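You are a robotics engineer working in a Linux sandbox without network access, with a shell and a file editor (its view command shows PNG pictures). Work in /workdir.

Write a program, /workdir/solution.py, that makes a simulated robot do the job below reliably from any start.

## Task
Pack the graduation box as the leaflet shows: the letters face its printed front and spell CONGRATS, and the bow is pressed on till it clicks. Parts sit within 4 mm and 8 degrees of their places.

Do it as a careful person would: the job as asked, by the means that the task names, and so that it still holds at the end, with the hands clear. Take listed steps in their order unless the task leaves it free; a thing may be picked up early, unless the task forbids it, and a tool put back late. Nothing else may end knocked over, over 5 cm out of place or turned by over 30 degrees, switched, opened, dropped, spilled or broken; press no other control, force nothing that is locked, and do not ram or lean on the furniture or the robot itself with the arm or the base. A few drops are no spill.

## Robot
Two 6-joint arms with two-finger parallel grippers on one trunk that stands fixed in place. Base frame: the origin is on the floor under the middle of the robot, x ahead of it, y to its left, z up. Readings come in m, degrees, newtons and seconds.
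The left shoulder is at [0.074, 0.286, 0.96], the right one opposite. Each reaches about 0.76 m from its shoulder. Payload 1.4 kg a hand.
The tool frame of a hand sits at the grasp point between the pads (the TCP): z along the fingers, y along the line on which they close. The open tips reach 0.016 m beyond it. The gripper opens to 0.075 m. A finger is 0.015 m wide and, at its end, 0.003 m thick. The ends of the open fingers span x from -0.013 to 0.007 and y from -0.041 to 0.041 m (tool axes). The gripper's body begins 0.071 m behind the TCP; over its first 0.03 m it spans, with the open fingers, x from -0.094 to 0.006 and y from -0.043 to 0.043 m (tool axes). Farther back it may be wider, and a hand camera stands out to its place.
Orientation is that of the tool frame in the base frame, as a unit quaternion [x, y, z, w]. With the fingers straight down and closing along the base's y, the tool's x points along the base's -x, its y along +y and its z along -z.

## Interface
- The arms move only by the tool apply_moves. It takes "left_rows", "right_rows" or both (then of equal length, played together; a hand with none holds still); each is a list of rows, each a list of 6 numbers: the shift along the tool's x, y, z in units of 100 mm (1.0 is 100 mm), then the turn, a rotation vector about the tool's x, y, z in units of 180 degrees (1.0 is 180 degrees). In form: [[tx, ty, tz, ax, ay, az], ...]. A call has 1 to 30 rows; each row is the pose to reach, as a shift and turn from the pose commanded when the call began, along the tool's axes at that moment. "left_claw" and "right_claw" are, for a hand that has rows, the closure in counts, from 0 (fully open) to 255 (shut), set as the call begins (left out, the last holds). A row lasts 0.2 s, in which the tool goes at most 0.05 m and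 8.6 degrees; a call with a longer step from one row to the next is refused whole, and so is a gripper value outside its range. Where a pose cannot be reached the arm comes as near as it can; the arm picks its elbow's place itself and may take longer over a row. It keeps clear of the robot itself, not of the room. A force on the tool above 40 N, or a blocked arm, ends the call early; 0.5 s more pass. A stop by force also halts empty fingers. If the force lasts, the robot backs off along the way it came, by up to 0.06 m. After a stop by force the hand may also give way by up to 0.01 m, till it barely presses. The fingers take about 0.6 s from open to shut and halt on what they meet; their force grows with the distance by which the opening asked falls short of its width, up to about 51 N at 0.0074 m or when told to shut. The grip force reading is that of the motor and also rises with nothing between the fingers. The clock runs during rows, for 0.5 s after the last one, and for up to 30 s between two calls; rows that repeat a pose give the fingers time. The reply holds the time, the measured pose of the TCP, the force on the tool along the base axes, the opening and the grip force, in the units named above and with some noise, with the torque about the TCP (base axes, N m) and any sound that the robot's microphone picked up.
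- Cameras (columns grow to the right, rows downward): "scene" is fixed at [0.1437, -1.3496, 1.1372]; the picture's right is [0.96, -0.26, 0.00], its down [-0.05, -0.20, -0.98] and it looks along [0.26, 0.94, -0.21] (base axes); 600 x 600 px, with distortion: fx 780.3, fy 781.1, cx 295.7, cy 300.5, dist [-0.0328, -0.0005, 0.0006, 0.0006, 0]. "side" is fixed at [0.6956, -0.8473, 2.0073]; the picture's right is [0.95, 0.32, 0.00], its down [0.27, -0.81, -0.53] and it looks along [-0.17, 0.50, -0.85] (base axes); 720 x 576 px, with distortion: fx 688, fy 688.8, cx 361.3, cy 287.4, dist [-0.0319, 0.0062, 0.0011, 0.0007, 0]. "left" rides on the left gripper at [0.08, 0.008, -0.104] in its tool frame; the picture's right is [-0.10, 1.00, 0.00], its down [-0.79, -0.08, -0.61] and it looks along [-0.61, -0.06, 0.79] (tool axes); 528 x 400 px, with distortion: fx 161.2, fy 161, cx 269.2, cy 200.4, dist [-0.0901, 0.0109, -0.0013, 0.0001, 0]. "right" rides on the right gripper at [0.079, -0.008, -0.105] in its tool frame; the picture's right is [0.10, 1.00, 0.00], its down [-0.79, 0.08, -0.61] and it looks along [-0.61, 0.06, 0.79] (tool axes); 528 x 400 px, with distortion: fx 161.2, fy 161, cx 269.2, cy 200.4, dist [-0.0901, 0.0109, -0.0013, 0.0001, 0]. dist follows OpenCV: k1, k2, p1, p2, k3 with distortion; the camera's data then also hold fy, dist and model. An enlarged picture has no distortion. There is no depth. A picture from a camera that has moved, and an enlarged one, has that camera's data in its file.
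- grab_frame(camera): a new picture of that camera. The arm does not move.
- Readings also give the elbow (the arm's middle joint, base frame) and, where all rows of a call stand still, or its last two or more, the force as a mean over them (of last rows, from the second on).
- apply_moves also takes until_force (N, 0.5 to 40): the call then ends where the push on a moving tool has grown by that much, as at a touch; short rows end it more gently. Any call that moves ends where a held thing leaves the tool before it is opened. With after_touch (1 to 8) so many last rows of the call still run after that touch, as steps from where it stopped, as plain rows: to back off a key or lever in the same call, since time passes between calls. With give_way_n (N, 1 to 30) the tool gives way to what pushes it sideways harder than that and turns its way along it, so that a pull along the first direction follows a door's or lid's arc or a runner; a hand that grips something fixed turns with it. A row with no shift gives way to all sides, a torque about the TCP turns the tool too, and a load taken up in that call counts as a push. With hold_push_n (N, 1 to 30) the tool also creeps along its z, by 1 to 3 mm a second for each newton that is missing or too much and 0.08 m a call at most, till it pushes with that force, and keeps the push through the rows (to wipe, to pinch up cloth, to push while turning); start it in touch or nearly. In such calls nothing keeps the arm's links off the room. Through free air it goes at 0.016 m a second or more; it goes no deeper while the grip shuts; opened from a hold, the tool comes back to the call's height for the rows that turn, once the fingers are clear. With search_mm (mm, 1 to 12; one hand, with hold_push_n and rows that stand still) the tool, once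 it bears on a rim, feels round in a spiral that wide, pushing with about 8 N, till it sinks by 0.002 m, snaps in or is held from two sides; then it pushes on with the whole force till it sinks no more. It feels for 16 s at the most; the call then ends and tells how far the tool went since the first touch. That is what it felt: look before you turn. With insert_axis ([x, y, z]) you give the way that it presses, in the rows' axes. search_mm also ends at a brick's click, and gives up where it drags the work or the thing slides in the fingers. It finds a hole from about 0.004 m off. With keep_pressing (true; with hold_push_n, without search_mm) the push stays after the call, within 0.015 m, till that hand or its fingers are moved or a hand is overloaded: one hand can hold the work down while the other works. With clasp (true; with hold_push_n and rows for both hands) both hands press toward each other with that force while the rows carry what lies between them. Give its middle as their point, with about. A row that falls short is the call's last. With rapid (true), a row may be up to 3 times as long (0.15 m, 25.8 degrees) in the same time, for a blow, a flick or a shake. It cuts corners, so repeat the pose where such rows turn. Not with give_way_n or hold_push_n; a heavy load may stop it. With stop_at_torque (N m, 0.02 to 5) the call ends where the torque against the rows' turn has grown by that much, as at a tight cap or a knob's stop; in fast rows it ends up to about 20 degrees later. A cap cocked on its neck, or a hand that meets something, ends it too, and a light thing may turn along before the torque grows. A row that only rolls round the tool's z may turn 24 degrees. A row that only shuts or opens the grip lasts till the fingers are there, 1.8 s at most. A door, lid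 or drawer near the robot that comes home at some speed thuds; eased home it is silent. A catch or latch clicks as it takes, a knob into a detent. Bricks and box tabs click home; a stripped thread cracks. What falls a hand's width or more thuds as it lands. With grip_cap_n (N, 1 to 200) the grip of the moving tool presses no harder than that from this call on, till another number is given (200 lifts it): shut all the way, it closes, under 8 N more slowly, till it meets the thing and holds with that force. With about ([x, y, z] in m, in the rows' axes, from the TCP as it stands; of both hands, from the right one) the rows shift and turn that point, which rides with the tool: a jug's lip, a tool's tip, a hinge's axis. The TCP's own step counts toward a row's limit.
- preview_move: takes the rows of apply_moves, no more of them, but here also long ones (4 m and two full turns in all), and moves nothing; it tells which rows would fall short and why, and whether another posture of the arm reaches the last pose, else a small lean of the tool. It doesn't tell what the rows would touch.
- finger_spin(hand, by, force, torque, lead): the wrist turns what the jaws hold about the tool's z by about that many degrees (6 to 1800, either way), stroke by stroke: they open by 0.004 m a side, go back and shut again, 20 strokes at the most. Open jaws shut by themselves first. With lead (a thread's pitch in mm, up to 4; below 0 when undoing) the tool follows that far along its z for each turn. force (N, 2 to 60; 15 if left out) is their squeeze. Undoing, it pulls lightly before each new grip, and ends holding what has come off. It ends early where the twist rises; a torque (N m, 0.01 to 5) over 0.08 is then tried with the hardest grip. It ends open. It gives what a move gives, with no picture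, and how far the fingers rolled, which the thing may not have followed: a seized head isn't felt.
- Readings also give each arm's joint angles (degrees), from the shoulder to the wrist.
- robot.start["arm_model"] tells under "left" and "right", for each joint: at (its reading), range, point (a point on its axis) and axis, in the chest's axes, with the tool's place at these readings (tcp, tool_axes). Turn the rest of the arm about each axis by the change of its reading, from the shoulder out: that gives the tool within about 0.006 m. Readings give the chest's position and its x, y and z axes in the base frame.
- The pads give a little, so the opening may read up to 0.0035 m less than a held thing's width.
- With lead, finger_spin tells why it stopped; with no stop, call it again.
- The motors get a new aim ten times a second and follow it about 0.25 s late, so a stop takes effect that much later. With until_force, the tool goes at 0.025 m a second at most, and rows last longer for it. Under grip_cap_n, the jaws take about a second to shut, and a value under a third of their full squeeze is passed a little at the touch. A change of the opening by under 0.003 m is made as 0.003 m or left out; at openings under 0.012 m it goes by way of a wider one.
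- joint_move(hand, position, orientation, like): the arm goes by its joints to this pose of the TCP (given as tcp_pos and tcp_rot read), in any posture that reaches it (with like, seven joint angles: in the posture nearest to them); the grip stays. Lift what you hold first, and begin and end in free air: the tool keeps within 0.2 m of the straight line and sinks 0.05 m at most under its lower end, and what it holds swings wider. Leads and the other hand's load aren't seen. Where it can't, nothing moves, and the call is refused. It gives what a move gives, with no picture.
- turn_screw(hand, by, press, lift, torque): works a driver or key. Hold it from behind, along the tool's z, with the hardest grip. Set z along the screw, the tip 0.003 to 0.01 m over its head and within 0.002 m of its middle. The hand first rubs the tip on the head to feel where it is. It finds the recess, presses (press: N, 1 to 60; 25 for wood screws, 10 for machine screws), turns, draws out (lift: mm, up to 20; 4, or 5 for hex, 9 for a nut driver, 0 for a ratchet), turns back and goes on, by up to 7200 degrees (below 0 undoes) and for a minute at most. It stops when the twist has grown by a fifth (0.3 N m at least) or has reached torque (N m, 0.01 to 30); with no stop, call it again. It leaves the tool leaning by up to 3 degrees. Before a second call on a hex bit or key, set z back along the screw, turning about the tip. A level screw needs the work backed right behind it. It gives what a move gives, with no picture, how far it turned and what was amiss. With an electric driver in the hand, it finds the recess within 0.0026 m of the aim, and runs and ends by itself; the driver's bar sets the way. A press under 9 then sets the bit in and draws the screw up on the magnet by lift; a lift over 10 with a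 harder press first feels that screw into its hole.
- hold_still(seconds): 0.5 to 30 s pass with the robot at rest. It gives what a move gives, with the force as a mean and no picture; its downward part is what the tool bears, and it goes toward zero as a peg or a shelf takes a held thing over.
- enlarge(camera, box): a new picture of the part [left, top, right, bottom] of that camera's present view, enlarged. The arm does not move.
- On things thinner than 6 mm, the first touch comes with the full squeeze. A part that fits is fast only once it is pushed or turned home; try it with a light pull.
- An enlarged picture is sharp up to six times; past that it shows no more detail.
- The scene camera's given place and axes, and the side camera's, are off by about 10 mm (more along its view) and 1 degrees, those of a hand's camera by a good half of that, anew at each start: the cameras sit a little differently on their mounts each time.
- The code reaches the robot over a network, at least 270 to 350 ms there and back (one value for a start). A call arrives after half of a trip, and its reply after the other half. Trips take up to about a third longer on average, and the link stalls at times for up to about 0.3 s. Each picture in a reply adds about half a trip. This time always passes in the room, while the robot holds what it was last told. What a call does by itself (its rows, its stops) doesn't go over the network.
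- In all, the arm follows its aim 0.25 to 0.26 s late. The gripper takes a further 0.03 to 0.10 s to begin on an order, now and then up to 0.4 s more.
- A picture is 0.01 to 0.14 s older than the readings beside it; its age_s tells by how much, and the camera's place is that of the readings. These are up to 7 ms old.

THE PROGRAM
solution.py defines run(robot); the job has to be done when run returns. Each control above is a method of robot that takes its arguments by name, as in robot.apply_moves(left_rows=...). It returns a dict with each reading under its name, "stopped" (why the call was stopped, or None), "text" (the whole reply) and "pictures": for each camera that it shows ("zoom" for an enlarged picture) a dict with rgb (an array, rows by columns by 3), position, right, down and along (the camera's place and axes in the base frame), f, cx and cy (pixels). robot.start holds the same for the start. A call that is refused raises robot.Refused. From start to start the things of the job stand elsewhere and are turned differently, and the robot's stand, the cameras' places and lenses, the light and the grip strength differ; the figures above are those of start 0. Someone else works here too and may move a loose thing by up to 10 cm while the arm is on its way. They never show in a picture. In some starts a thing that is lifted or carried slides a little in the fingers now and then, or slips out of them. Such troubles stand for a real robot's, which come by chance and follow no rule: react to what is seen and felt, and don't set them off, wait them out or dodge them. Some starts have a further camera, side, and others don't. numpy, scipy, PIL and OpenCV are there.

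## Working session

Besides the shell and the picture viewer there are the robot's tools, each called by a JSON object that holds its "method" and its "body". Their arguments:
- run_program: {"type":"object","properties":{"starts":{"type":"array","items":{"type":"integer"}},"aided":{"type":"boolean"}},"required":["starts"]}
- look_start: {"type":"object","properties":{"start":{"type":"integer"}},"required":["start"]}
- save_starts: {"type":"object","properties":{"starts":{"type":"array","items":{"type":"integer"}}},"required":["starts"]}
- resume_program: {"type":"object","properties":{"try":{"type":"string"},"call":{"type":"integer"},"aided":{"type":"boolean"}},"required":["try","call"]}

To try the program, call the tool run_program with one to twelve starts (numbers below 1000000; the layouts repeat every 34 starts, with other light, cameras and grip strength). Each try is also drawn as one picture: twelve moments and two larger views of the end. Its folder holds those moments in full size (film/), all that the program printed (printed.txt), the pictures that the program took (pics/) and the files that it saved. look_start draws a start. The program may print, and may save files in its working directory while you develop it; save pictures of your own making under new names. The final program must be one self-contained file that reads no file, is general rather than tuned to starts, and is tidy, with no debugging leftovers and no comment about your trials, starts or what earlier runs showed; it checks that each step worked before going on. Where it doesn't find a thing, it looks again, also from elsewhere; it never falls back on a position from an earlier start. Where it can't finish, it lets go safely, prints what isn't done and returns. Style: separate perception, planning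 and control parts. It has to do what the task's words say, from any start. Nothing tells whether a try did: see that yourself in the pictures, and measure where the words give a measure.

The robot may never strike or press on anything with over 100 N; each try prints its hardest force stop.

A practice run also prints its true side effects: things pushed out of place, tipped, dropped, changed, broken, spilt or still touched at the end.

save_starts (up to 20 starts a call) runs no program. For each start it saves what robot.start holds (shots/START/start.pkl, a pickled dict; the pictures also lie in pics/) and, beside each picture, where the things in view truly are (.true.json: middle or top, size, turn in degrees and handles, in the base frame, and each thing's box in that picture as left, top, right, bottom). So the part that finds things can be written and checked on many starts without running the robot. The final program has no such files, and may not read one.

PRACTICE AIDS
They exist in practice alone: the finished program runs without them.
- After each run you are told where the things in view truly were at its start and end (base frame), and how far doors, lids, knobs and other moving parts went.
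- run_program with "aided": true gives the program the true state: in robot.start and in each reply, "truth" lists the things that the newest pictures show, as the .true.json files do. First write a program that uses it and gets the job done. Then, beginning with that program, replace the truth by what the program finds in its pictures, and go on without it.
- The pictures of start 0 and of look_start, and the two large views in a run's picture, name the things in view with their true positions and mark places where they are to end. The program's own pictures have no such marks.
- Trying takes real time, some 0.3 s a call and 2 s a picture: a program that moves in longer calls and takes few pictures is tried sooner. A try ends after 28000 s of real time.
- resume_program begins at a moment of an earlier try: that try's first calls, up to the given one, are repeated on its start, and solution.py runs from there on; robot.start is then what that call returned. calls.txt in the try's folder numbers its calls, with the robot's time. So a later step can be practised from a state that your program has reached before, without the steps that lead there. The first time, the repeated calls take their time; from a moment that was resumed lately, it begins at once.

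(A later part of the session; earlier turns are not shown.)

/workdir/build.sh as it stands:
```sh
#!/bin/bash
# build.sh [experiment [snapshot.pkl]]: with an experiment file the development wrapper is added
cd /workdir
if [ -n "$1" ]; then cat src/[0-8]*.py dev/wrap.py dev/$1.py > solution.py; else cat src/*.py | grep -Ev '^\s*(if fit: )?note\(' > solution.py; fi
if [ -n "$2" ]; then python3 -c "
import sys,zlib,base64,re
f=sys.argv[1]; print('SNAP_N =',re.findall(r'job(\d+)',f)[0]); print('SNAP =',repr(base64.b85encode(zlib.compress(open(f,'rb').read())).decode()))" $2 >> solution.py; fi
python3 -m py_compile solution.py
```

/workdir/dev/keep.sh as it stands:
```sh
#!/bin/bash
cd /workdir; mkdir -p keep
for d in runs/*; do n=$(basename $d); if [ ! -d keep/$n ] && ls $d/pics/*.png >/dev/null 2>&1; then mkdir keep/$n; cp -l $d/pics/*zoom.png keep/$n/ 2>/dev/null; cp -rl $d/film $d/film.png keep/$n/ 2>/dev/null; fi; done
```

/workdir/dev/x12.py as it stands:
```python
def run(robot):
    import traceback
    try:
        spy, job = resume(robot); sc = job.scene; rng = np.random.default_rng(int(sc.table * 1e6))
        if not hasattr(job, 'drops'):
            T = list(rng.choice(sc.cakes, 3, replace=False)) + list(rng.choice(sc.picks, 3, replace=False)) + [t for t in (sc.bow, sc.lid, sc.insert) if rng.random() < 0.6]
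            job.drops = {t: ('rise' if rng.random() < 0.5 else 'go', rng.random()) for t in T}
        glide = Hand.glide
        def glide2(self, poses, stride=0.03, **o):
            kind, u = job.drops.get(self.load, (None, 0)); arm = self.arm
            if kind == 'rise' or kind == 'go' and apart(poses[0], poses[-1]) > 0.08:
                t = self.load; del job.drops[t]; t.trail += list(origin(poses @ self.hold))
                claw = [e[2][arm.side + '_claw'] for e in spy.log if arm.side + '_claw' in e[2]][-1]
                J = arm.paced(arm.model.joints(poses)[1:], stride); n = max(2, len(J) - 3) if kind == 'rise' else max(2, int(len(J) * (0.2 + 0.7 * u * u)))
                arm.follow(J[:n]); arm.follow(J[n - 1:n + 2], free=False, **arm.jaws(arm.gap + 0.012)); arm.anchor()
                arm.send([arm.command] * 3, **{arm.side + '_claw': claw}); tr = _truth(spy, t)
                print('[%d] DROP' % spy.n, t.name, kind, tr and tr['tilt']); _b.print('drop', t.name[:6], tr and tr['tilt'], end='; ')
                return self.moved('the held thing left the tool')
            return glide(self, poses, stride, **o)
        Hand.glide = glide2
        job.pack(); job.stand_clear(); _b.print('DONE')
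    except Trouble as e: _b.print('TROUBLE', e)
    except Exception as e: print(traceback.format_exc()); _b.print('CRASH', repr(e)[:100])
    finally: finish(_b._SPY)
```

```bash
cd /workdir; grep -n "def levelled" -A4 src/25_shapes.py | head -20; sed -e "s/T = list(rng.choice(sc.cakes, 3, replace=False)) + list(rng.choice(sc.picks, 3, replace=False)) + .*/T = list(rng.choice(sc.picks, 3, replace=False)) + [sc.bow]/" -e "s/'rise' if rng.random() < 0.5 else 'go'/'go'/" -e "s/(0.2 + 0.7 \* u \* u)/(0.15 + 0.45 * u * u)/" dev/x12.py > dev/x15.py; ./build.sh x15
```

```text
130:    def levelled(self, pose):
131-        """The upright pose that leaves the pivot where it is."""
132-        height = self.pivot * self.unit
133-        return upright(*carry(pose, [0, 0, height]), heading(pose)) @ shift(z=-height)
134-
```

{"method": "run_program", "body": {"starts": [94,95,96,97,98,99], "aided": true}}

```text
start 94: the program ran to its end; ended at 1375 s after 698 calls; force stops 0; side effects: grad letter r on the floor; picture: runs/088_start94/film.png
truly, at the start (base frame, m): graduation gift box middle [0.536, -0.14, 0.748], turned -93.0 degrees; card insert middle [0.489, -0.472, 0.753], turned -100.0 degrees; chocolate bite cake middle [0.456, 0.174, 0.755], turned -110.0 degrees; lemon bite cake middle [0.463, 0.398, 0.755], turned -139.0 degrees; red velvet bite cake middle [0.665, 0.049, 0.755], turned 57.0 degrees; lemon bite cake middle [0.445, 0.285, 0.755], turned 176.0 degrees; lemon bite cake middle [0.442, 0.082, 0.755], turned -54.0 degrees; red velvet bite cake middle [0.39, 0.43, 0.755], turned 144.0 degrees; lemon bite cake middle [0.403, -0.046, 0.755], turned -94.0 degrees; chocolate bite cake middle [0.365, 0.163, 0.755], turned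 -142.0 degrees; red letter pick middle [0.322, -0.341, 0.767], turned -89.0 degrees; orange letter pick middle [0.375, -0.389, 0.767], turned -89.0 degrees; yellow letter pick middle [0.32, -0.242, 0.767], turned -89.0 degrees; green letter pick middle [0.372, -0.291, 0.767], turned -89.0 degrees; teal letter pick middle [0.323, -0.391, 0.767], turned -89.0 degrees; blue letter pick middle [0.371, -0.241, 0.767], turned -89.0 degrees
truly, at the end (base frame, m): graduation gift box middle [0.439, -0.051, 0.748], turned -68.0 degrees; card insert middle [0.44, -0.05, 0.757], turned -68.0 degrees; chocolate bite cake middle [0.444, -0.145, 0.759], turned -144.0 degrees; lemon bite cake middle [0.502, -0.122, 0.759], turned 164.0 degrees; red velvet bite cake middle [0.399, -0.036, 0.759], turned 30.0 degrees; lemon bite cake middle [0.42, -0.089, 0.759], turned 76.0 degrees; lemon bite cake middle [0.458, -0.011, 0.759], turned -89.0 degrees; red velvet bite cake middle [0.481, -0.066, 0.759], turned 74.0 degrees; lemon bite cake middle [0.376, 0.019, 0.759], turned -91.0 degrees; chocolate bite cake middle [0.436, 0.043, 0.759], turned -152.0 degrees; red letter pick middle [0.436, 0.043, 0.785], turned -68.0 degrees; orange letter pick middle [0.458, -0.009, 0.785], turned -69.0 degrees; yellow letter pick middle [0.482, -0.065, 0.785], turned -69.0 degrees; green letter pick middle [0.503, -0.122, 0.785], turned -68.0 degrees; teal letter pick middle [-0.356, -0.372, 0.0], turned 173.0 degrees; blue letter pick middle [0.374, -0.241, 0.767], turned -89.0 degrees
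drop pick N 89; [564] lost pick N; [665] the held thing left th; [666] thud, thud, thud, thud; [666] lost pick R; TROUBLE the pick R was not found again

start 95: the program ran to its end; ended at 2589 s after 1344 calls; force stops 0; side effects: none; picture: runs/088_start95/film.png
truly, at the start (base frame, m): graduation gift box middle [0.691, -0.015, 0.758], turned -179.0 degrees; card insert middle [0.751, -0.327, 0.763], turned 159.0 degrees; chocolate bite cake middle [0.545, 0.214, 0.765], turned 1.0 degrees; lemon bite cake middle [0.601, 0.463, 0.765], turned -86.0 degrees; red velvet bite cake middle [0.488, -0.066, 0.765], turned -21.0 degrees; lemon bite cake middle [0.591, 0.312, 0.765], turned -66.0 degrees; lemon bite cake middle [0.486, 0.14, 0.765], turned -129.0 degrees; red velvet bite cake middle [0.509, 0.398, 0.765], turned 2.0 degrees; lemon bite cake middle [0.509, 0.29, 0.765], turned -159.0 degrees; chocolate bite cake middle [0.573, 0.547, 0.765], turned 115.0 degrees; red letter pick middle [0.443, -0.283, 0.777], turned -98.0 degrees; orange letter pick middle [0.489, -0.343, 0.777], turned -98.0 degrees; yellow letter pick middle [0.458, -0.18, 0.777], turned -98.0 degrees; green letter pick middle [0.504, -0.24, 0.777], turned -98.0 degrees; teal letter pick middle [0.435, -0.335, 0.777], turned -98.0 degrees; blue letter pick middle [0.512, -0.188, 0.777], turned -98.0 degrees
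truly, at the end (base frame, m): graduation gift box middle [0.533, 0.057, 0.758], turned -98.0 degrees; card insert middle [0.533, 0.058, 0.767], turned -98.0 degrees; chocolate bite cake middle [0.579, 0.145, 0.769], turned 26.0 degrees; lemon bite cake middle [0.495, 0.032, 0.769], turned -120.0 degrees; red velvet bite cake middle [0.503, 0.093, 0.769], turned -43.0 degrees; lemon bite cake middle [0.514, 0.155, 0.769], turned -61.0 degrees; lemon bite cake middle [0.555, -0.039, 0.769], turned -124.0 degrees; red velvet bite cake middle [0.564, 0.023, 0.769], turned -31.0 degrees; lemon bite cake middle [0.571, 0.083, 0.769], turned -165.0 degrees; chocolate bite cake middle [0.485, -0.031, 0.769], turned 12.0 degrees; red letter pick middle [0.579, 0.145, 0.797], turned -99.0 degrees; orange letter pick middle [0.572, 0.083, 0.797], turned -98.0 degrees; yellow letter pick middle [0.563, 0.023, 0.797], turned -98.0 degrees; green letter pick middle [0.556, -0.038, 0.797], turned -98.0 degrees; teal letter pick middle [0.513, 0.155, 0.797], turned -98.0 degrees; blue letter pick middle [0.504, 0.092, 0.797], turned -98.0 degrees
drop bow None; [185] lost bow; drop pick O 90; [719] lost pick O; drop pick N 90; [850] lost pick N; drop pick G 90; [932] lost pick G; [1339] snap']; DONE

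start 96: the program ran to its end; ended at 445 s after 176 calls; force stops 0; side effects: grad bow on the floor; picture: runs/088_start96/film.png
truly, at the start (base frame, m): graduation gift box middle [0.621, -0.007, 0.758], turned -93.0 degrees; card insert middle [0.725, -0.441, 0.763], turned -148.0 degrees; chocolate bite cake middle [0.553, 0.249, 0.765], turned -101.0 degrees; lemon bite cake middle [0.529, 0.179, 0.765], turned 173.0 degrees; red velvet bite cake middle [0.567, 0.394, 0.765], turned 42.0 degrees; lemon bite cake middle [0.461, 0.043, 0.765], turned -1.0 degrees; lemon bite cake middle [0.463, 0.247, 0.765], turned -14.0 degrees; red velvet bite cake middle [0.513, 0.502, 0.765], turned 171.0 degrees; lemon bite cake middle [0.571, -0.217, 0.765], turned 99.0 degrees; chocolate bite cake middle [0.448, 0.172, 0.765], turned 18.0 degrees; red letter pick middle [0.416, -0.32, 0.777], turned -98.0 degrees; orange letter pick middle [0.459, -0.376, 0.777], turned -98.0 degrees; yellow letter pick middle [0.429, -0.223, 0.777], turned -98.0 degrees; green letter pick middle [0.473, -0.279, 0.777], turned -98.0 degrees; teal letter pick middle [0.409, -0.369, 0.777], turned -98.0 degrees; blue letter pick middle [0.48, -0.23, 0.777], turned -98.0 degrees
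truly, at the end (base frame, m): graduation gift box middle [0.621, -0.007, 0.758], turned -93.0 degrees; card insert middle [0.725, -0.441, 0.763], turned -148.0 degrees; chocolate bite cake middle [0.553, 0.249, 0.765], turned -101.0 degrees; lemon bite cake middle [0.529, 0.179, 0.765], turned 173.0 degrees; red velvet bite cake middle [0.567, 0.394, 0.765], turned 42.0 degrees; lemon bite cake middle [0.549, 0.331, 0.765], turned 23.0 degrees; lemon bite cake middle [0.463, 0.247, 0.765], turned -14.0 degrees; red velvet bite cake middle [0.513, 0.502, 0.765], turned 171.0 degrees; lemon bite cake middle [0.571, -0.217, 0.765], turned 99.0 degrees; chocolate bite cake middle [0.448, 0.172, 0.765], turned 18.0 degrees; red letter pick middle [0.416, -0.32, 0.777], turned -98.0 degrees; orange letter pick middle [0.459, -0.376, 0.777], turned -98.0 degrees; yellow letter pick middle [0.429, -0.223, 0.777], turned -98.0 degrees; green letter pick middle [0.473, -0.279, 0.777], turned -98.0 degrees; teal letter pick middle [0.409, -0.369, 0.777], turned -98.0 degrees; blue letter pick middle [0.48, -0.23, 0.777], turned -98.0 degrees
[104] the held thing left th; [137] thud, thud']; drop bow None; [139] lost bow; TROUBLE the bow was not found again

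start 97: the program ran to its end; ended at 275 s after 113 calls; force stops 0; side effects: none; picture: runs/088_start97/film.png
truly, at the start (base frame, m): graduation gift box middle [0.498, -0.078, 0.742], turned -89.0 degrees; card insert middle [0.666, -0.407, 0.747], turned -125.0 degrees; chocolate bite cake middle [0.494, 0.153, 0.75], turned -97.0 degrees; lemon bite cake middle [0.343, 0.483, 0.75], turned -81.0 degrees; red velvet bite cake middle [0.284, 0.099, 0.75], turned -66.0 degrees; lemon bite cake middle [0.452, 0.265, 0.75], turned -90.0 degrees; lemon bite cake middle [0.307, 0.363, 0.75], turned 178.0 degrees; red velvet bite cake middle [0.393, 0.153, 0.75], turned 169.0 degrees; lemon bite cake middle [0.666, -0.039, 0.75], turned -11.0 degrees; chocolate bite cake middle [0.327, 0.235, 0.75], turned 8.0 degrees; red letter pick middle [0.282, -0.297, 0.761], turned -91.0 degrees; orange letter pick middle [0.333, -0.348, 0.761], turned -91.0 degrees; yellow letter pick middle [0.283, -0.197, 0.761], turned -91.0 degrees; green letter pick middle [0.334, -0.248, 0.761], turned -91.0 degrees; teal letter pick middle [0.281, -0.348, 0.761], turned -91.0 degrees; blue letter pick middle [0.335, -0.198, 0.761], turned -91.0 degrees
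truly, at the end (base frame, m): graduation gift box middle [0.498, -0.078, 0.742], turned -89.0 degrees; card insert middle [0.666, -0.407, 0.747], turned -125.0 degrees; chocolate bite cake middle [0.494, 0.153, 0.75], turned -97.0 degrees; lemon bite cake middle [0.343, 0.483, 0.75], turned -81.0 degrees; red velvet bite cake middle [0.284, 0.099, 0.75], turned -66.0 degrees; lemon bite cake middle [0.452, 0.265, 0.75], turned -90.0 degrees; lemon bite cake middle [0.307, 0.363, 0.75], turned 178.0 degrees; red velvet bite cake middle [0.393, 0.153, 0.75], turned 169.0 degrees; lemon bite cake middle [0.666, -0.039, 0.75], turned -11.0 degrees; chocolate bite cake middle [0.327, 0.235, 0.75], turned 8.0 degrees; red letter pick middle [0.282, -0.297, 0.761], turned -91.0 degrees; orange letter pick middle [0.333, -0.348, 0.761], turned -91.0 degrees; yellow letter pick middle [0.283, -0.197, 0.761], turned -91.0 degrees; green letter pick middle [0.334, -0.248, 0.761], turned -91.0 degrees; teal letter pick middle [0.281, -0.348, 0.761], turned -91.0 degrees; blue letter pick middle [0.335, -0.198, 0.761], turned -91.0 degrees
drop bow None; [105] lost bow; TROUBLE the bow is out of reach

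start 98: the program ran to its end; ended at 2528 s after 1247 calls; force stops 0; side effects: grad letter r on the floor; picture: runs/088_start98/film.png
truly, at the start (base frame, m): graduation gift box middle [0.686, 0.054, 0.76], turned 16.0 degrees; card insert middle [0.748, -0.329, 0.765], turned -20.0 degrees; chocolate bite cake middle [0.534, 0.388, 0.768], turned -76.0 degrees; lemon bite cake middle [0.474, 0.452, 0.768], turned -89.0 degrees; red velvet bite cake middle [0.458, 0.176, 0.768], turned -24.0 degrees; lemon bite cake middle [0.569, 0.213, 0.768], turned -171.0 degrees; lemon bite cake middle [0.666, 0.556, 0.768], turned 151.0 degrees; red velvet bite cake middle [0.468, 0.284, 0.768], turned 99.0 degrees; lemon bite cake middle [0.754, 0.224, 0.768], turned 46.0 degrees; chocolate bite cake middle [0.511, 0.539, 0.768], turned -162.0 degrees; red letter pick middle [0.499, -0.294, 0.78], turned -93.0 degrees; orange letter pick middle [0.55, -0.349, 0.78], turned -93.0 degrees; yellow letter pick middle [0.504, -0.19, 0.78], turned -93.0 degrees; green letter pick middle [0.556, -0.245, 0.78], turned -93.0 degrees; teal letter pick middle [0.496, -0.346, 0.78], turned -93.0 degrees; blue letter pick middle [0.558, -0.193, 0.78], turned -93.0 degrees
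truly, at the end (base frame, m): graduation gift box middle [0.51, 0.059, 0.76], turned -91.0 degrees; card insert middle [0.51, 0.059, 0.769], turned 90.0 degrees; chocolate bite cake middle [0.545, 0.152, 0.772], turned -113.0 degrees; lemon bite cake middle [0.545, 0.09, 0.772], turned -115.0 degrees; red velvet bite cake middle [0.545, 0.028, 0.772], turned -73.0 degrees; lemon bite cake middle [0.543, -0.035, 0.772], turned 143.0 degrees; lemon bite cake middle [0.477, 0.152, 0.772], turned 68.0 degrees; red velvet bite cake middle [0.476, 0.09, 0.772], turned 67.0 degrees; lemon bite cake middle [0.476, 0.029, 0.772], turned 68.0 degrees; chocolate bite cake middle [0.475, -0.033, 0.772], turned 113.0 degrees; red letter pick middle [0.545, 0.152, 0.799], turned -91.0 degrees; orange letter pick middle [0.545, 0.09, 0.799], turned -90.0 degrees; yellow letter pick middle [0.545, 0.029, 0.799], turned -91.0 degrees; green letter pick middle [0.541, -0.035, 0.799], turned -90.0 degrees; teal letter pick middle [-0.377, -0.737, 0.012], turned 148.0 degrees; blue letter pick middle [0.476, 0.152, 0.799], turned -90.0 degrees
drop bow None; [105] lost bow; [157] lost red velvet cake; [570] lost lemon cake; [593] the held thing left th; [726] thud']; drop pick C 90; [728] lost pick C; [739] lost pick C; [750] lost pick C; [760] lost pick C; [770] lost pick C; [780] lost pick C; [1064] thud, thud, thud, thud; drop pick R 90; [1066] lost pick R; [1083] lost pick R; [1148] lost pick R; [1200] lost pick A; [1207] lost pick A; TROUBLE the pick A was not found again

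start 99: the program ran to its end; ended at 2909 s after 1665 calls; force stops 0; side effects: grad cake broken; picture: runs/088_start99/film.png
truly, at the start (base frame, m): graduation gift box middle [0.507, -0.035, 0.749], turned -84.0 degrees; card insert middle [0.699, -0.456, 0.754], turned 60.0 degrees; chocolate bite cake middle [0.286, 0.388, 0.756], turned 126.0 degrees; lemon bite cake middle [0.32, 0.317, 0.756], turned 76.0 degrees; red velvet bite cake middle [0.352, -0.049, 0.756], turned -151.0 degrees; lemon bite cake middle [0.318, 0.193, 0.756], turned -153.0 degrees; lemon bite cake middle [0.254, 0.272, 0.756], turned -2.0 degrees; red velvet bite cake middle [0.421, 0.411, 0.756], turned 174.0 degrees; lemon bite cake middle [0.623, 0.078, 0.756], turned 88.0 degrees; chocolate bite cake middle [0.359, 0.05, 0.756], turned -130.0 degrees; red letter pick middle [0.361, -0.404, 0.768], turned -81.0 degrees; orange letter pick middle [0.42, -0.444, 0.768], turned -81.0 degrees; yellow letter pick middle [0.345, -0.307, 0.768], turned -81.0 degrees; green letter pick middle [0.404, -0.347, 0.768], turned -81.0 degrees; teal letter pick middle [0.369, -0.452, 0.768], turned -81.0 degrees; blue letter pick middle [0.396, -0.299, 0.768], turned -81.0 degrees
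truly, at the end (base frame, m): graduation gift box middle [0.48, -0.116, 0.749], turned -77.0 degrees; card insert middle [0.48, -0.115, 0.758], turned 103.0 degrees; chocolate bite cake middle [0.468, -0.208, 0.76], turned 36.0 degrees; lemon bite cake middle [0.532, -0.194, 0.76], turned 69.0 degrees; red velvet bite cake middle [0.518, -0.137, 0.76], turned 172.0 degrees; lemon bite cake middle [0.504, -0.08, 0.76], turned -157.0 degrees; lemon bite cake middle [0.429, -0.038, 0.76], turned 38.0 degrees; red velvet bite cake middle [0.442, -0.095, 0.76], turned 126.0 degrees; lemon bite cake middle [0.462, -0.3, 0.757], turned 22.0 degrees; chocolate bite cake middle [0.492, -0.023, 0.76], turned -142.0 degrees; red letter pick middle [0.491, -0.023, 0.786], turned -76.0 degrees; orange letter pick middle [0.504, -0.082, 0.786], turned -76.0 degrees; yellow letter pick middle [0.324, -0.292, 0.758], turned -53.0 degrees; green letter pick middle [0.533, -0.195, 0.786], turned -89.0 degrees; teal letter pick middle [0.43, -0.038, 0.786], turned -75.0 degrees; blue letter pick middle [0.436, -0.174, 0.757], turned -150.0 degrees
drop pick N 128; [515] lost pick N; drop pick T None; [572] lost pick T; drop pick A 90; [619] lost pick A; TROUBLE a step kept failing
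```

```bash
cd /workdir; cp keep/final_081.py solution.py; cd dev; ./keep.sh; cat > ev.sh <<'E'
#!/bin/bash
# ev.sh run start : drops and what followed
grep -E 'DROP|^== |result|LOST|seen  |STOPPED' ../runs/$(printf %03d $1)_start$2/out.txt | sed -E 's/ +/ /g; s/lean /l/g; s/stopped in row//; s/; the comma.*//' | awk '/DROP/{on=1} on{print} /result.*True/{on=0}' | cut -c1-100
E
chmod +x ev.sh; for s in 94 95 96 97 98 99; do echo "START $s"; ./ev.sh 88 $s | grep -cE 'result.*True'; done
```

```text
START 94
1
START 95
4
START 96
0
START 97
0
START 98
3
START 99
2
```

```bash
cd /workdir && cmp solution.py keep/final_081.py && echo same && ls runs | tail -10 && ls keep && ls -d src_bak* | tail -5 && wc -l solution.py src/*.py
```

```text
same
085_start56
085_start92
086_start92
087_start92
088_start94
088_start95
088_start96
088_start97
088_start98
088_start99
002_start0
026_start12
027_start12
028_start12
029_start12
030_start12
030_start2
031_start12
031_start2
032_start0
032_start46
033_start46
034_start46
035_start46
036_start46
037_start0
038_start0
038_start1
038_start3
038_start4
039_start3
040_start3
041_start37
042_start3
043_start1
043_start15
043_start4
043_start5
043_start6
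043_start7
043_start8
043_start9
044_start1
044_start15
044_start3
044_start5
044_start6
044_start7
044_start8
044_start9
045_start3
046_start3
047_start3
048_start1
048_start10
048_start11
048_start14
048_start2
048_start3
048_start5
048_start8
049_start3
050_start2
050_start8
051_start2
051_start8
052_start8
053_start8
054_start8
055_start2
055_start8
056_start10
057_start10
057_start8
058_start10
058_start8
059_start2
059_start8
060_start2
061_start2
061_start8
062_start12
062_start13
062_start16
062_start8
063_start0
063_start12
063_start14
063_start42
064_start14
064_start15
064_start2
064_start9
065_start14
066_start17
066_start18
066_start19
066_start9
068_start52
068_start53
069_start52
070_start53
071_start39
071_start41
071_start51
071_start86
072_start35
072_start37
072_start43
072_start45
072_start47
072_start48
072_start73
072_start76
073_start120
073_start34
073_start36
073_start38
073_start40
073_start44
073_start49
073_start50
073_start75
073_start80
073_start85
073_start87
074_start38
074_start44
074_start69
074_start71
074_start75
074_start77
074_start81
074_start82
075_start20
075_start21
075_start22
075_start23
075_start24
075_start25
075_start26
076_start27
076_start28
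076_start29
076_start30
076_start31
076_start32
076_start33
077_start23
078_start111
078_start119
078_start55
078_start57
078_start58
078_start61
078_start64
078_start67
079_start57
080_start57
081_start56
081_start59
081_start60
081_start62
081_start91
082_start63
082_start65
082_start66
082_start68
082_start70
082_start72
082_start74
082_start90
083_start4
084_start78
084_start79
084_start83
084_start84
084_start88
084_start89
084_start92
084_start93
085_start56
085_start92
086_start92
087_start92
088_start94
088_start95
088_start96
088_start97
088_start98
088_start99
final_073.py
final_081.py
src_bak_073
src_bak_075
src_bak_078
src_bak_085
src_bak_087
  2817 solution.py
   171 src/10_geometry.py
   138 src/20_robot.py
   490 src/25_shapes.py
   348 src/30_vision.py
   107 src/40_calibration.py
   326 src/45_survey.py
    63 src/50_planning.py
   453 src/55_moves.py
   173 src/60_control.py
   314 src/65_hand.py
   298 src/70_job.py
    10 src/90_run.py
  5708 total
```

```bash
cd /workdir/dev && cat ev.sh o.sh && ./ev.sh 88 99 | cut -c1-200 | head -120
```

```text
#!/bin/bash
# ev.sh run start : drops and what followed
grep -E 'DROP|^== |result|LOST|seen  |STOPPED' ../runs/$(printf %03d $1)_start$2/out.txt | sed -E 's/ +/ /g; s/lean /l/g; s/stopped in row//; s/; the comma.*//' | awk '/DROP/{on=1} on{print} /result.*True/{on=0}' | cut -c1-100
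#!/bin/bash
# o.sh run start from to
awk -v a=$3 -v b=$4 '{ if (match($0,/\[[0-9]+\]/)) n=substr($0,RSTART+1,RLENGTH-2)+0; if (n>=a && n<=b) print }' /workdir/runs/$(printf %03d $1)_start$2/out.txt | sed -E 's/ +/ /g; s/stopped in row//; s/; the comma.*//' | cut -c1-${5:-120}
[515] DROP pick N go 128
[515] LOST pick N
[522] seen pick N ['0.96/117/127', '0.43/112/68', '0.50/54/39', '0.67/15/62'] 128
== pick R right tilt 8 cost 0.7 
[554] result pick R 1.2 0.5 0.7 yaw 0.1 True
[572] DROP pick T go None
[572] LOST pick T
[579] seen pick T ['0.64/91/90', '0.68/73/90', '0.63/62/136', '0.63/43/79'] None
== pick T right tilt 90 cost 25.2 l90 hand 0 -> table l90
== pick T right tilt 80 cost 38.3 l90 hand -20 -> table l90
== pick A right tilt 4 cost 0.2 
[619] DROP pick A go 90
[619] LOST pick A
[626] seen pick A ['1.00/80/91', '0.93/57/76', '0.95/42/77', '1.00/36/53'] 90
== chocolate cake right tilt 16 cost 2.4 l0 hand 16 -> table l0
[661] result pick A 49.5 -20.6 -3.2 yaw 83.3 False
== chocolate cake right tilt 8 cost 0.9 
[692] result chocolate 0.0 -1.2 0.2 yaw -45.3 True
```

```bash
cd /workdir/dev && ./o.sh 88 99 505 900 150 | head -220
```

```text
[505] down pick N err -0.3 -0.9 0.3 | -0.0 0.1 -0.2 gap 43.5 grip 0.1 F 0.1 0.2 0.5 J3 137
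[507] locate pick N sup 0.93 n 190 d -0.1 0.1 -0.3 | -0.0 -0.1 -0.3 | truth -0.9 -0.0 -0.9 yaw -89.9
[508] gripped pick N err -0.2 -0.5 0.4 | -0.0 0.1 0.1 gap 26.6 grip 13.1 F 0.5 -0.7 -0.7 J3 137
[515] DROP pick N go 128
[515] LOST pick N
[522] seen pick N ['0.96/117/127', '0.43/112/68', '0.50/54/39', '0.67/15/62'] 128
[523] again pick N sup 0.92 n 178 d -0.1 0.2 -0.1 | 0.2 0.1 0.3 | truth 0.5 -0.4 -1.6 yaw 9.5
== pick R right tilt 8 cost 0.7 
[526] locate pick R sup 1.00 n 65 d 2.8 -3.9 1.7 | 1.0 0.2 0.1 | truth 0.6 1.7 0.7 yaw -89.9
[528] locate pick R sup 1.00 n 117 d -1.5 -2.0 0.6 | -0.4 -0.0 -0.0 | truth -0.8 -0.3 1.3 yaw -90.0
[530] down pick R err -1.1 -0.1 -0.3 | -0.0 0.3 0.0 gap 44.8 grip 0.2 F -0.2 0.0 0.8 J3 112
[532] locate pick R sup 1.00 n 150 d -0.4 -0.8 -0.2 | -0.3 0.0 -0.2 | truth -1.2 -0.8 1.1 yaw 89.8
[533] gripped pick R err -0.6 1.2 -0.2 | 0.1 0.1 0.4 gap 26.6 grip 12.3 F 0.8 0.0 0.5 J3 112
[538] hold pick R sup 1.00 n 121 d 0.4 -1.2 -0.6 | -2.4 0.8 0.4 | truth -1.5 1.2 -0.9 yaw 89.8
[539] locate box sup 0.97 n 223 d -1.0 1.0 1.5 | -0.0 0.1 -0.0 | truth -1.3 1.0 -0.7 yaw -89.8
[540] locate lemon cake sup 0.87 n 267 d -0.1 0.3 0.2 | 0.2 -0.3 0.0 | truth -1.5 1.0 -0.2 yaw 22.2
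[540] miss pick R max 3.5 z 32.7 32.7
[541] hover pick R err 0.2 0.3 -1.6 | -0.1 0.2 -0.2 gap 26.6 grip 12.2 F -0.7 0.0 0.9 J3 76
[543] hold pick R sup 0.96 n 119 d 0.5 -1.1 -0.7 | -2.4 1.0 0.7 | truth -0.6 0.6 -1.6 yaw -89.6
[544] locate box sup 0.96 n 228 d -0.1 -0.2 -0.7 | 0.1 0.1 -0.0 | truth -1.4 0.9 -1.4 yaw -89.8
[545] locate lemon cake sup 0.83 n 253 d -0.1 0.1 -0.0 | 0.2 -0.1 0.0 | truth -1.6 0.9 -1.0 yaw 22.2
[545] miss pick R max 0.6 z -1.1 -1.1
[546] seated pick R err 0.5 0.8 -0.5 | 0.0 0.0 -0.1 gap 26.6 grip 12.8 F 0.1 -0.2 1.5 J3 78
[548] hold pick R sup 1.00 n 93 d 0.3 -1.2 0.6 | -1.9 -0.8 0.1 | truth -1.6 0.2 -0.8 yaw 89.6
[548] locate lemon cake sup 0.81 n 155 d -0.5 0.3 0.2 | 0.4 -0.2 -0.0 | truth -2.1 1.2 -0.8 yaw 22.2
[548] miss pick R max 0.5 z 0.2 0.2
[549] seated pick R err 0.1 -0.6 0.1 | 0.2 -0.0 0.1 gap 26.6 grip 12.3 F -3.1 -1.4 0.8 J3 76
[551] hold pick R sup 0.99 n 77 d 0.2 0.1 0.1 | -0.2 0.2 0.2 | truth -2.5 0.6 -1.8 yaw -89.6
[551] locate lemon cake sup 0.83 n 131 d 0.6 0.4 -0.3 | 0.3 0.1 1.6 | truth -2.4 0.6 -1.0 yaw -22.2
[551] miss pick R max 0.6 z -0.1 -0.1
[554] locate pick R sup 1.00 n 112 d 0.7 -1.0 0.7 | 0.9 0.5 -0.1 | truth -1.8 -0.1 -0.6 yaw -89.7
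[554] result pick R 1.2 0.5 0.7 yaw 0.1 True
== pick T right tilt 4 cost 0.2 
[558] locate pick T sup 1.00 n 87 d 1.1 -3.9 1.5 | 0.3 0.4 0.3
[560] locate pick T sup 1.00 n 114 d -0.7 -1.0 0.1 | -0.1 0.2 -0.1
[562] down pick T err -0.3 -0.3 -0.6 | 0.0 -0.1 -0.1 gap 43.5 grip 0.0 F 0.6 0.0 0.4 J3 102
[564] locate pick T sup 0.99 n 143 d -0.6 -0.3 -0.7 | -0.1 0.2 -0.0
[565] gripped pick T err 0.1 -0.3 -0.2 | -0.1 -0.1 0.1 gap 26.6 grip 13.8 F 0.5 -0.1 0.9 J3 102
[572] DROP pick T go None
[572] LOST pick T
[579] seen pick T ['0.64/91/90', '0.68/73/90', '0.63/62/136', '0.63/43/79'] None
[580] again pick T sup 0.46 n 97 d 4.6 -0.7 -13.1 | -16.1 0.7 -5.3
[581] again pick T sup 0.78 n 89 d 11.7 -68.9 1.9 | -0.4 1.7 158.5
== pick T right tilt 90 cost 25.2 lean 90 hand 0 -> table lean 90
[584] locate pick T sup 0.87 n 106 d 9.7 -68.8 3.0 | -0.1 0.3 159.2
== pick T right tilt 80 cost 38.3 lean 90 hand -20 -> table lean 90
[588] locate pick T sup 0.88 n 107 d -1.5 -0.6 -0.1 | 0.3 0.4 -0.4
[590] locate pick T sup 0.93 n 175 d -0.8 -1.7 0.8 | 0.0 -0.6 0.1
[592] down pick T err 1.3 -0.2 13.8 | -0.1 -0.3 0.3 gap 38.7 grip 0.1 F 1.3 0.0 6.9 J3 58
[594] locate pick T sup 0.95 n 196 d 0.4 -0.4 -1.1 | -0.3 0.1 0.1
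[596] locate pick T sup 0.94 n 180 d -0.6 0.8 0.7 | 0.5 -0.1 -0.1
[598] down pick T err -0.5 -0.0 13.6 | -0.2 0.5 -0.0 gap 39.0 grip 0.1 F 2.4 0.9 11.2 J3 58
[600] locate pick T sup 0.90 n 191 d 1.7 -0.9 -2.0 | -0.4 0.1 0.2
== pick A right tilt 4 cost 0.2 
[605] locate pick A sup 1.00 n 87 d 0.2 -1.8 0.8 | 0.4 0.0 0.3 | truth -0.5 1.0 -0.2 yaw -89.7
[607] locate pick A sup 1.00 n 111 d -0.7 -0.8 -0.1 | -0.0 -0.2 0.0 | truth -1.3 0.2 -0.4 yaw -89.7
[609] down pick A err 0.4 -0.4 -0.8 | 0.0 0.0 -0.2 gap 42.9 grip 0.0 F 0.0 -0.7 1.8 J3 110
[611] locate pick A sup 1.00 n 143 d -0.3 -0.3 -0.6 | -0.2 -0.1 0.0 | truth -1.7 -0.1 -0.9 yaw -89.7
[612] gripped pick A err 0.9 -1.3 -0.7 | -0.1 -0.0 -0.3 gap 26.6 grip 9.1 F 0.1 0.9 -0.3 J3 110
[619] DROP pick A go 90
[619] LOST pick A
[626] seen pick A ['1.00/80/91', '0.93/57/76', '0.95/42/77', '1.00/36/53'] 90
[627] again pick A sup 0.90 n 91 d -1.6 -0.9 4.8 | 5.5 1.0 2.2 | truth -7.5 20.1 3.5 yaw 83.0
== chocolate cake right tilt 16 cost 2.4 lean 0 hand 16 -> table lean 0
[630] locate chocolate sup 0.90 n 239 d 0.1 -1.4 2.2 | 0.2 -0.1 -0.0 | truth -0.7 1.3 0.9 yaw 22.5
[632] locate chocolate sup 0.86 n 243 d -0.3 -0.7 -2.6 | 0.2 -0.0 0.1 | truth -1.0 0.6 -1.7 yaw -22.5
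[634] down chocolate err -1.5 -0.2 2.4 | 0.1 0.3 0.1 gap 60.2 grip 0.0 F 0.2 -0.8 2.9 J3 99
[636] locate chocolate sup 0.76 n 233 d -0.4 -0.1 -0.5 | -0.2 0.3 0.1 | truth -1.3 0.7 -2.2 yaw -22.4
[647] gripped chocolate err 0.4 -0.6 3.2 | -0.0 -0.0 -0.3 gap 39.0 grip 0.7 F -1.0 0.6 1.1 J3 99
[652] hold chocolate sup 0.64 n 241 d 0.0 -0.1 -4.3 | -0.0 0.3 -0.5 | truth -2.7 0.7 0.0 yaw 22.4
[652] miss chocolate max 2.7 z 34.8 34.8
[653] hover chocolate err 0.1 -0.2 -0.4 | 0.2 -0.2 0.1 gap 39.4 grip 1.7 F 0.5 0.0 1.0 J3 87
[655] hold chocolate sup 0.63 n 250 d 1.0 0.8 -4.4 | 1.1 -0.9 0.4 | truth -2.4 0.9 -0.3 yaw -21.9
[655] miss chocolate max 1.1 z -0.4 -0.4
[656] seated chocolate err 1.2 -1.1 0.0 | 0.1 -0.2 -0.1 gap 39.0 grip 0.8 F -2.6 -0.2 0.7 J3 86
[658] hold chocolate sup 0.74 n 246 d -0.2 0.6 -4.1 | 1.3 0.1 0.3 | truth -3.9 -0.1 -0.8 yaw -22.2
[658] miss chocolate max 1.3 z 0.3 0.3
[661] locate chocolate sup 0.87 n 247 d 1.9 0.4 0.1 | 0.0 -0.2 -0.5 | truth -2.0 0.1 -1.1 yaw 22.2
[661] result pick A 49.5 -20.6 -3.2 yaw 83.3 False
== chocolate cake right tilt 8 cost 0.9 
[665] locate chocolate sup 0.91 n 254 d 0.2 -0.1 0.8 | 0.0 -0.3 -0.1 | truth -1.9 -0.0 -0.3 yaw 22.2
[667] locate chocolate sup 0.89 n 258 d -0.7 -0.3 -1.2 | 0.0 -0.2 0.1 | truth -2.5 -0.3 -1.4 yaw 22.2
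[669] down chocolate err 0.1 -0.4 -0.1 | 0.1 0.0 -0.3 gap 59.2 grip 0.0 F -0.2 0.3 1.2 J3 72
[671] locate chocolate sup 0.89 n 246 d -0.0 0.1 -0.5 | 0.0 -0.0 -0.0 | truth -2.5 -0.1 -1.9 yaw 22.2
[676] gripped chocolate err 0.2 -0.1 0.1 | 0.2 -0.0 -0.2 gap 38.1 grip 0.7 F 0.4 -0.3 0.7 J3 72
[681] hold chocolate sup 0.90 n 178 d 0.4 0.1 -0.2 | -0.1 -0.1 -0.1 | truth -1.8 0.1 -1.5 yaw -21.9
[682] locate box sup 0.97 n 187 d 0.6 -1.1 0.5 | -0.1 0.0 0.0 | truth -1.8 -0.2 -0.9 yaw -89.7
[682] miss chocolate max 1.4 z 34.3 34.3
[683] hover chocolate err 0.5 1.0 -0.7 | 0.0 0.0 0.2 gap 38.1 grip 1.2 F 0.4 0.2 1.5 J3 88
[685] hold chocolate sup 0.84 n 180 d 0.7 0.3 -0.2 | 0.1 -0.4 0.1 | truth -1.6 0.8 -1.6 yaw -22.2
[686] locate box sup 0.99 n 183 d -0.6 0.2 -0.2 | -0.2 -0.1 -0.0 | truth -2.4 0.1 -1.1 yaw -89.8
[686] miss chocolate max 1.4 z -0.6 -0.6
[687] seated chocolate err -0.4 0.7 -0.5 | 0.0 -0.2 0.1 gap 38.1 grip 1.5 F 0.5 0.1 0.6 J3 90
[689] hold chocolate sup 0.91 n 180 d 0.8 0.1 -0.4 | -0.2 -0.3 -0.1 | truth -1.5 0.7 -2.6 yaw -21.9
[689] miss chocolate max 0.2 z -0.8 -0.8
[692] locate chocolate sup 0.88 n 264 d -0.9 -0.3 0.2 | 0.1 -0.2 -0.2 | truth -1.7 0.4 -0.7 yaw -22.1
[692] result chocolate 0.0 -1.2 0.2 yaw -45.3 True
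== chocolate cake right tilt 8 cost 2.2 lean 0 hand 8 -> table lean 0
[696] locate chocolate sup 0.88 n 252 d 0.4 0.3 0.6 | 0.1 -0.3 0.1 | truth -1.3 0.7 -0.1 yaw -22.0
[698] locate chocolate sup 0.88 n 257 d -0.1 0.1 -0.6 | 0.1 -0.2 0.0 | truth -1.4 0.8 -0.8 yaw -22.0
[700] down chocolate err 0.0 -0.5 2.3 | 0.0 0.1 -0.1 gap 59.2 grip 0.1 F 0.5 0.8 2.3 J3 90
[702] locate chocolate sup 0.83 n 245 d -0.2 -0.1 -1.0 | 0.1 -0.0 0.2 | truth -1.5 0.7 -1.8 yaw -21.8
 [721] STOPPED [' 2 (right hand): the held thing left the tool
[725] gripped chocolate err 1.7 0.6 3.1 | -0.5 -0.2 0.5 gap 38.1 grip 0.5 F 0.7 0.0 1.4 J3 90
[730] hold chocolate sup 0.86 n 182 d -0.7 -0.1 0.1 | -0.5 -0.2 0.6 | truth -3.0 0.4 0.3 yaw -22.2
[730] miss chocolate max 2.2 z 37.2 37.2
[731] hover chocolate err -0.1 0.8 -0.5 | 0.0 0.0 0.1 gap 38.1 grip 1.2 F 0.9 -0.2 0.6 J3 71
[733] hold chocolate sup 0.87 n 183 d -0.5 -0.2 -0.1 | -0.6 -0.2 0.5 | truth -2.8 0.0 0.6 yaw -22.0
[733] miss chocolate max 1.1 z -0.5 -0.5
[734] seated chocolate err -0.1 0.0 0.5 | -0.2 0.0 0.2 gap 38.4 grip 2.2 F 0.6 0.7 1.6 J3 72
[736] hold chocolate sup 0.84 n 183 d -0.7 -0.1 0.0 | -0.2 0.3 0.6 | truth -3.3 0.4 -0.7 yaw -21.8
[736] miss chocolate max 0.3 z 0.2 0.2
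[739] locate chocolate sup 0.89 n 264 d 1.2 0.1 0.2 | 0.0 -0.2 -0.2 | truth -2.1 0.4 -1.0 yaw -22.0
[739] result pick A 48.7 -20.5 -3.5 yaw 83.3 False
== chocolate cake right tilt 8 cost 0.9 
[743] locate chocolate sup 0.90 n 253 d 0.8 0.5 0.6 | 0.0 -0.3 -0.0 | truth -1.4 0.9 -0.4 yaw -22.0
[745] locate chocolate sup 0.91 n 259 d -0.5 -0.5 -0.8 | 0.1 -0.2 0.1 | truth -1.8 0.5 -1.2 yaw -21.9
[747] down chocolate err 1.5 -0.9 0.6 | 0.0 -0.1 -0.0 gap 59.5 grip 0.1 F -0.5 0.5 2.3 J3 72
[749] locate chocolate sup 0.89 n 247 d -0.2 -0.2 -0.7 | 0.1 -0.1 0.1 | truth -2.0 0.3 -1.9 yaw -21.9
[766] gripped chocolate err 1.6 -0.7 1.5 | -0.2 -0.2 -0.5 gap 37.1 grip 1.4 F 0.5 -1.2 0.4 J3 72
[771] hold chocolate sup 0.91 n 177 d 0.6 0.2 -0.4 | -0.1 -0.2 -0.3 | truth -1.1 0.6 -1.6 yaw -22.2
[772] locate box sup 0.97 n 190 d 0.1 0.1 0.2 | -0.0 0.1 -0.0 | truth -1.3 0.2 -0.9 yaw -89.8
[772] miss chocolate max 2.1 z 34.9 34.9
[773] hover chocolate err 0.5 0.0 0.2 | 0.1 -0.4 0.0 gap 37.1 grip 1.6 F 0.0 0.6 1.1 J3 89
[775] hold chocolate sup 0.87 n 178 d 0.8 0.2 -0.4 | -0.0 -0.5 -0.3 | truth -1.0 0.8 -1.7 yaw 22.2
[776] locate box sup 0.98 n 192 d -0.3 0.2 -0.1 | -0.2 -0.1 -0.1 | truth -1.7 0.4 -1.0 yaw -89.9
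[776] miss chocolate max 1.3 z 0.2 0.2
[777] seated chocolate err -0.5 -0.8 -0.7 | -0.0 0.1 0.1 gap 37.1 grip 1.3 F 0.5 -0.1 0.6 J3 89
[779] hold chocolate sup 0.93 n 178 d 1.0 0.3 -0.5 | 0.0 -0.4 -0.3 | truth -1.0 0.6 -1.8 yaw 22.3
[779] miss chocolate max 1.6 z -0.9 -0.9
[782] locate chocolate sup 0.80 n 264 d 0.6 0.6 -1.9 | 0.1 -0.4 -0.0 | truth -0.3 1.0 -2.7 yaw 22.2
[782] result chocolate 1.2 0.4 -1.9 yaw -44.9 True
== chocolate cake right tilt 4 cost 3.0 lean 0 hand 4 -> table lean 0
[786] locate chocolate sup 0.82 n 257 d -0.4 -0.0 0.4 | 0.3 -0.4 0.1 | truth -0.7 0.9 -2.3 yaw 22.4
[788] locate chocolate sup 0.81 n 268 d -0.0 0.1 -0.3 | 0.2 -0.3 0.0 | truth -0.7 1.1 -2.6 yaw 22.4
[790] down chocolate err 0.7 -0.1 0.9 | -0.1 -0.2 -0.1 gap 59.2 grip 0.1 F 0.3 0.0 1.8 J3 86
[792] locate chocolate sup 0.79 n 256 d -0.4 -0.4 -0.1 | 0.3 -0.3 0.1 | truth -1.1 0.6 -2.7 yaw 22.4
[803] gripped chocolate err 1.1 -0.5 1.1 | -0.2 -0.2 0.0 gap 39.0 grip 0.2 F -1.0 0.4 0.4 J3 86
[808] hold chocolate sup 0.89 n 190 d 0.3 0.6 0.1 | 1.0 -0.3 0.2 | truth -1.1 0.5 -1.8 yaw -21.7
[808] miss chocolate max 0.9 z 40.2 40.2
[809] hover chocolate err 0.2 -1.0 -1.1 | 0.2 -0.3 -0.2 gap 39.0 grip 0.5 F 0.2 -0.5 1.4 J3 65
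[811] hold chocolate sup 0.88 n 189 d 0.3 0.6 0.1 | 1.0 -0.3 0.2 | truth -1.2 0.7 -1.8 yaw -22.2
[811] miss chocolate max 1.3 z -1.0 -1.0
[812] seated chocolate err -2.9 -0.0 -2.0 | 0.2 0.5 -0.1 gap 39.0 grip 0.3 F -1.0 0.5 0.8 J3 65
[814] hold chocolate sup 0.90 n 189 d 0.7 0.8 0.5 | 1.7 -1.1 0.1 | truth -1.2 -0.2 -2.9 yaw -22.1
[814] miss chocolate max 3.1 z -1.7 -1.7
[817] locate chocolate sup 0.82 n 273 d 0.1 -0.3 -2.3 | 0.3 -0.3 -0.2 | truth -1.1 -0.1 -3.6 yaw -22.4
[817] result pick A 49.2 -20.3 -3.5 yaw 83.4 False
== chocolate cake right tilt 8 cost 0.8 
[821] locate chocolate sup 0.83 n 252 d 1.6 0.5 -0.6 | 0.3 -0.3 -0.0 | truth 0.4 0.4 -4.1 yaw -22.4
[823] locate chocolate sup 0.81 n 258 d -0.4 -0.4 -0.2 | 0.3 -0.3 0.1 | truth 0.1 -0.0 -4.3 yaw -22.3
[825] down chocolate err -0.1 -0.3 -0.5 | -0.1 -0.0 0.0 gap 59.2 grip 0.1 F 0.7 -0.2 0.8 J3 75
[827] locate chocolate sup 0.86 n 248 d -0.1 -0.3 0.3 | 0.4 -0.1 0.1 | truth 0.0 -0.3 -4.0 yaw -22.2
[844] gripped chocolate err 0.0 -0.9 -0.6 | -0.2 -0.1 0.2 gap 37.4 grip 1.2 F 0.7 -0.2 0.8 J3 75
[849] hold chocolate sup 0.85 n 176 d -0.8 0.3 0.7 | 0.8 0.2 0.0 | truth -0.8 0.5 -2.4 yaw -21.8
[850] locate box sup 0.98 n 187 d 0.3 -0.2 0.3 | -0.0 0.1 0.0 | truth -1.3 0.2 -0.8 yaw -89.9
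[850] miss chocolate max 1.8 z 34.6 34.6
[851] hover chocolate err -1.1 -0.1 -1.1 | -0.1 0.1 0.0 gap 37.4 grip 1.0 F -1.1 -0.1 -0.1 J3 89
[853] hold chocolate sup 0.87 n 173 d -0.8 0.6 0.8 | 1.0 0.0 0.1 | truth -0.9 0.4 -2.8 yaw -21.8
[854] locate box sup 0.99 n 178 d -0.5 -0.4 -0.5 | -0.1 0.1 0.0 | truth -1.8 -0.2 -1.3 yaw -89.8
[854] miss chocolate max 0.7 z -0.5 -0.5
[855] seated chocolate err -0.2 0.2 0.1 | 0.1 -0.1 -0.3 gap 37.4 grip 1.4 F 0.5 0.1 0.5 J3 90
[857] hold chocolate sup 0.88 n 171 d -0.7 0.6 0.7 | 0.9 0.3 0.3 | truth -0.9 0.5 -3.2 yaw -21.9
[857] miss chocolate max 0.5 z -0.5 -0.5
[860] locate chocolate sup 0.80 n 259 d 0.9 -0.8 -2.3 | 0.4 -0.2 -0.6 | truth 0.3 0.4 -3.4 yaw -22.5
[860] result chocolate 1.0 0.2 -2.3 yaw -15.6 True
== chocolate cake right tilt 8 cost 3.9 lean 0 hand 8 -> table lean 0
[864] locate chocolate sup 0.81 n 252 d 0.4 0.6 -0.2 | 0.4 -0.2 -0.1 | truth 0.7 1.0 -3.6 yaw 22.4
[866] locate chocolate sup 0.80 n 258 d -0.2 -0.2 -0.1 | 0.4 -0.3 0.1 | truth 0.5 0.8 -3.8 yaw -22.5
[868] down chocolate err 0.1 -0.2 0.2 | 0.1 -0.2 0.1 gap 59.2 grip 0.1 F 1.0 -0.7 1.5 J3 90
[870] locate chocolate sup 0.74 n 247 d -0.3 -0.5 -0.1 | 0.4 -0.1 0.0 | truth 0.3 0.3 -3.8 yaw -22.5
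[899] gripped chocolate err 0.3 -0.1 0.1 | -0.1 -0.1 0.1 gap 35.8 grip 1.1 F -1.5 -0.5 0.1 J3 90
```

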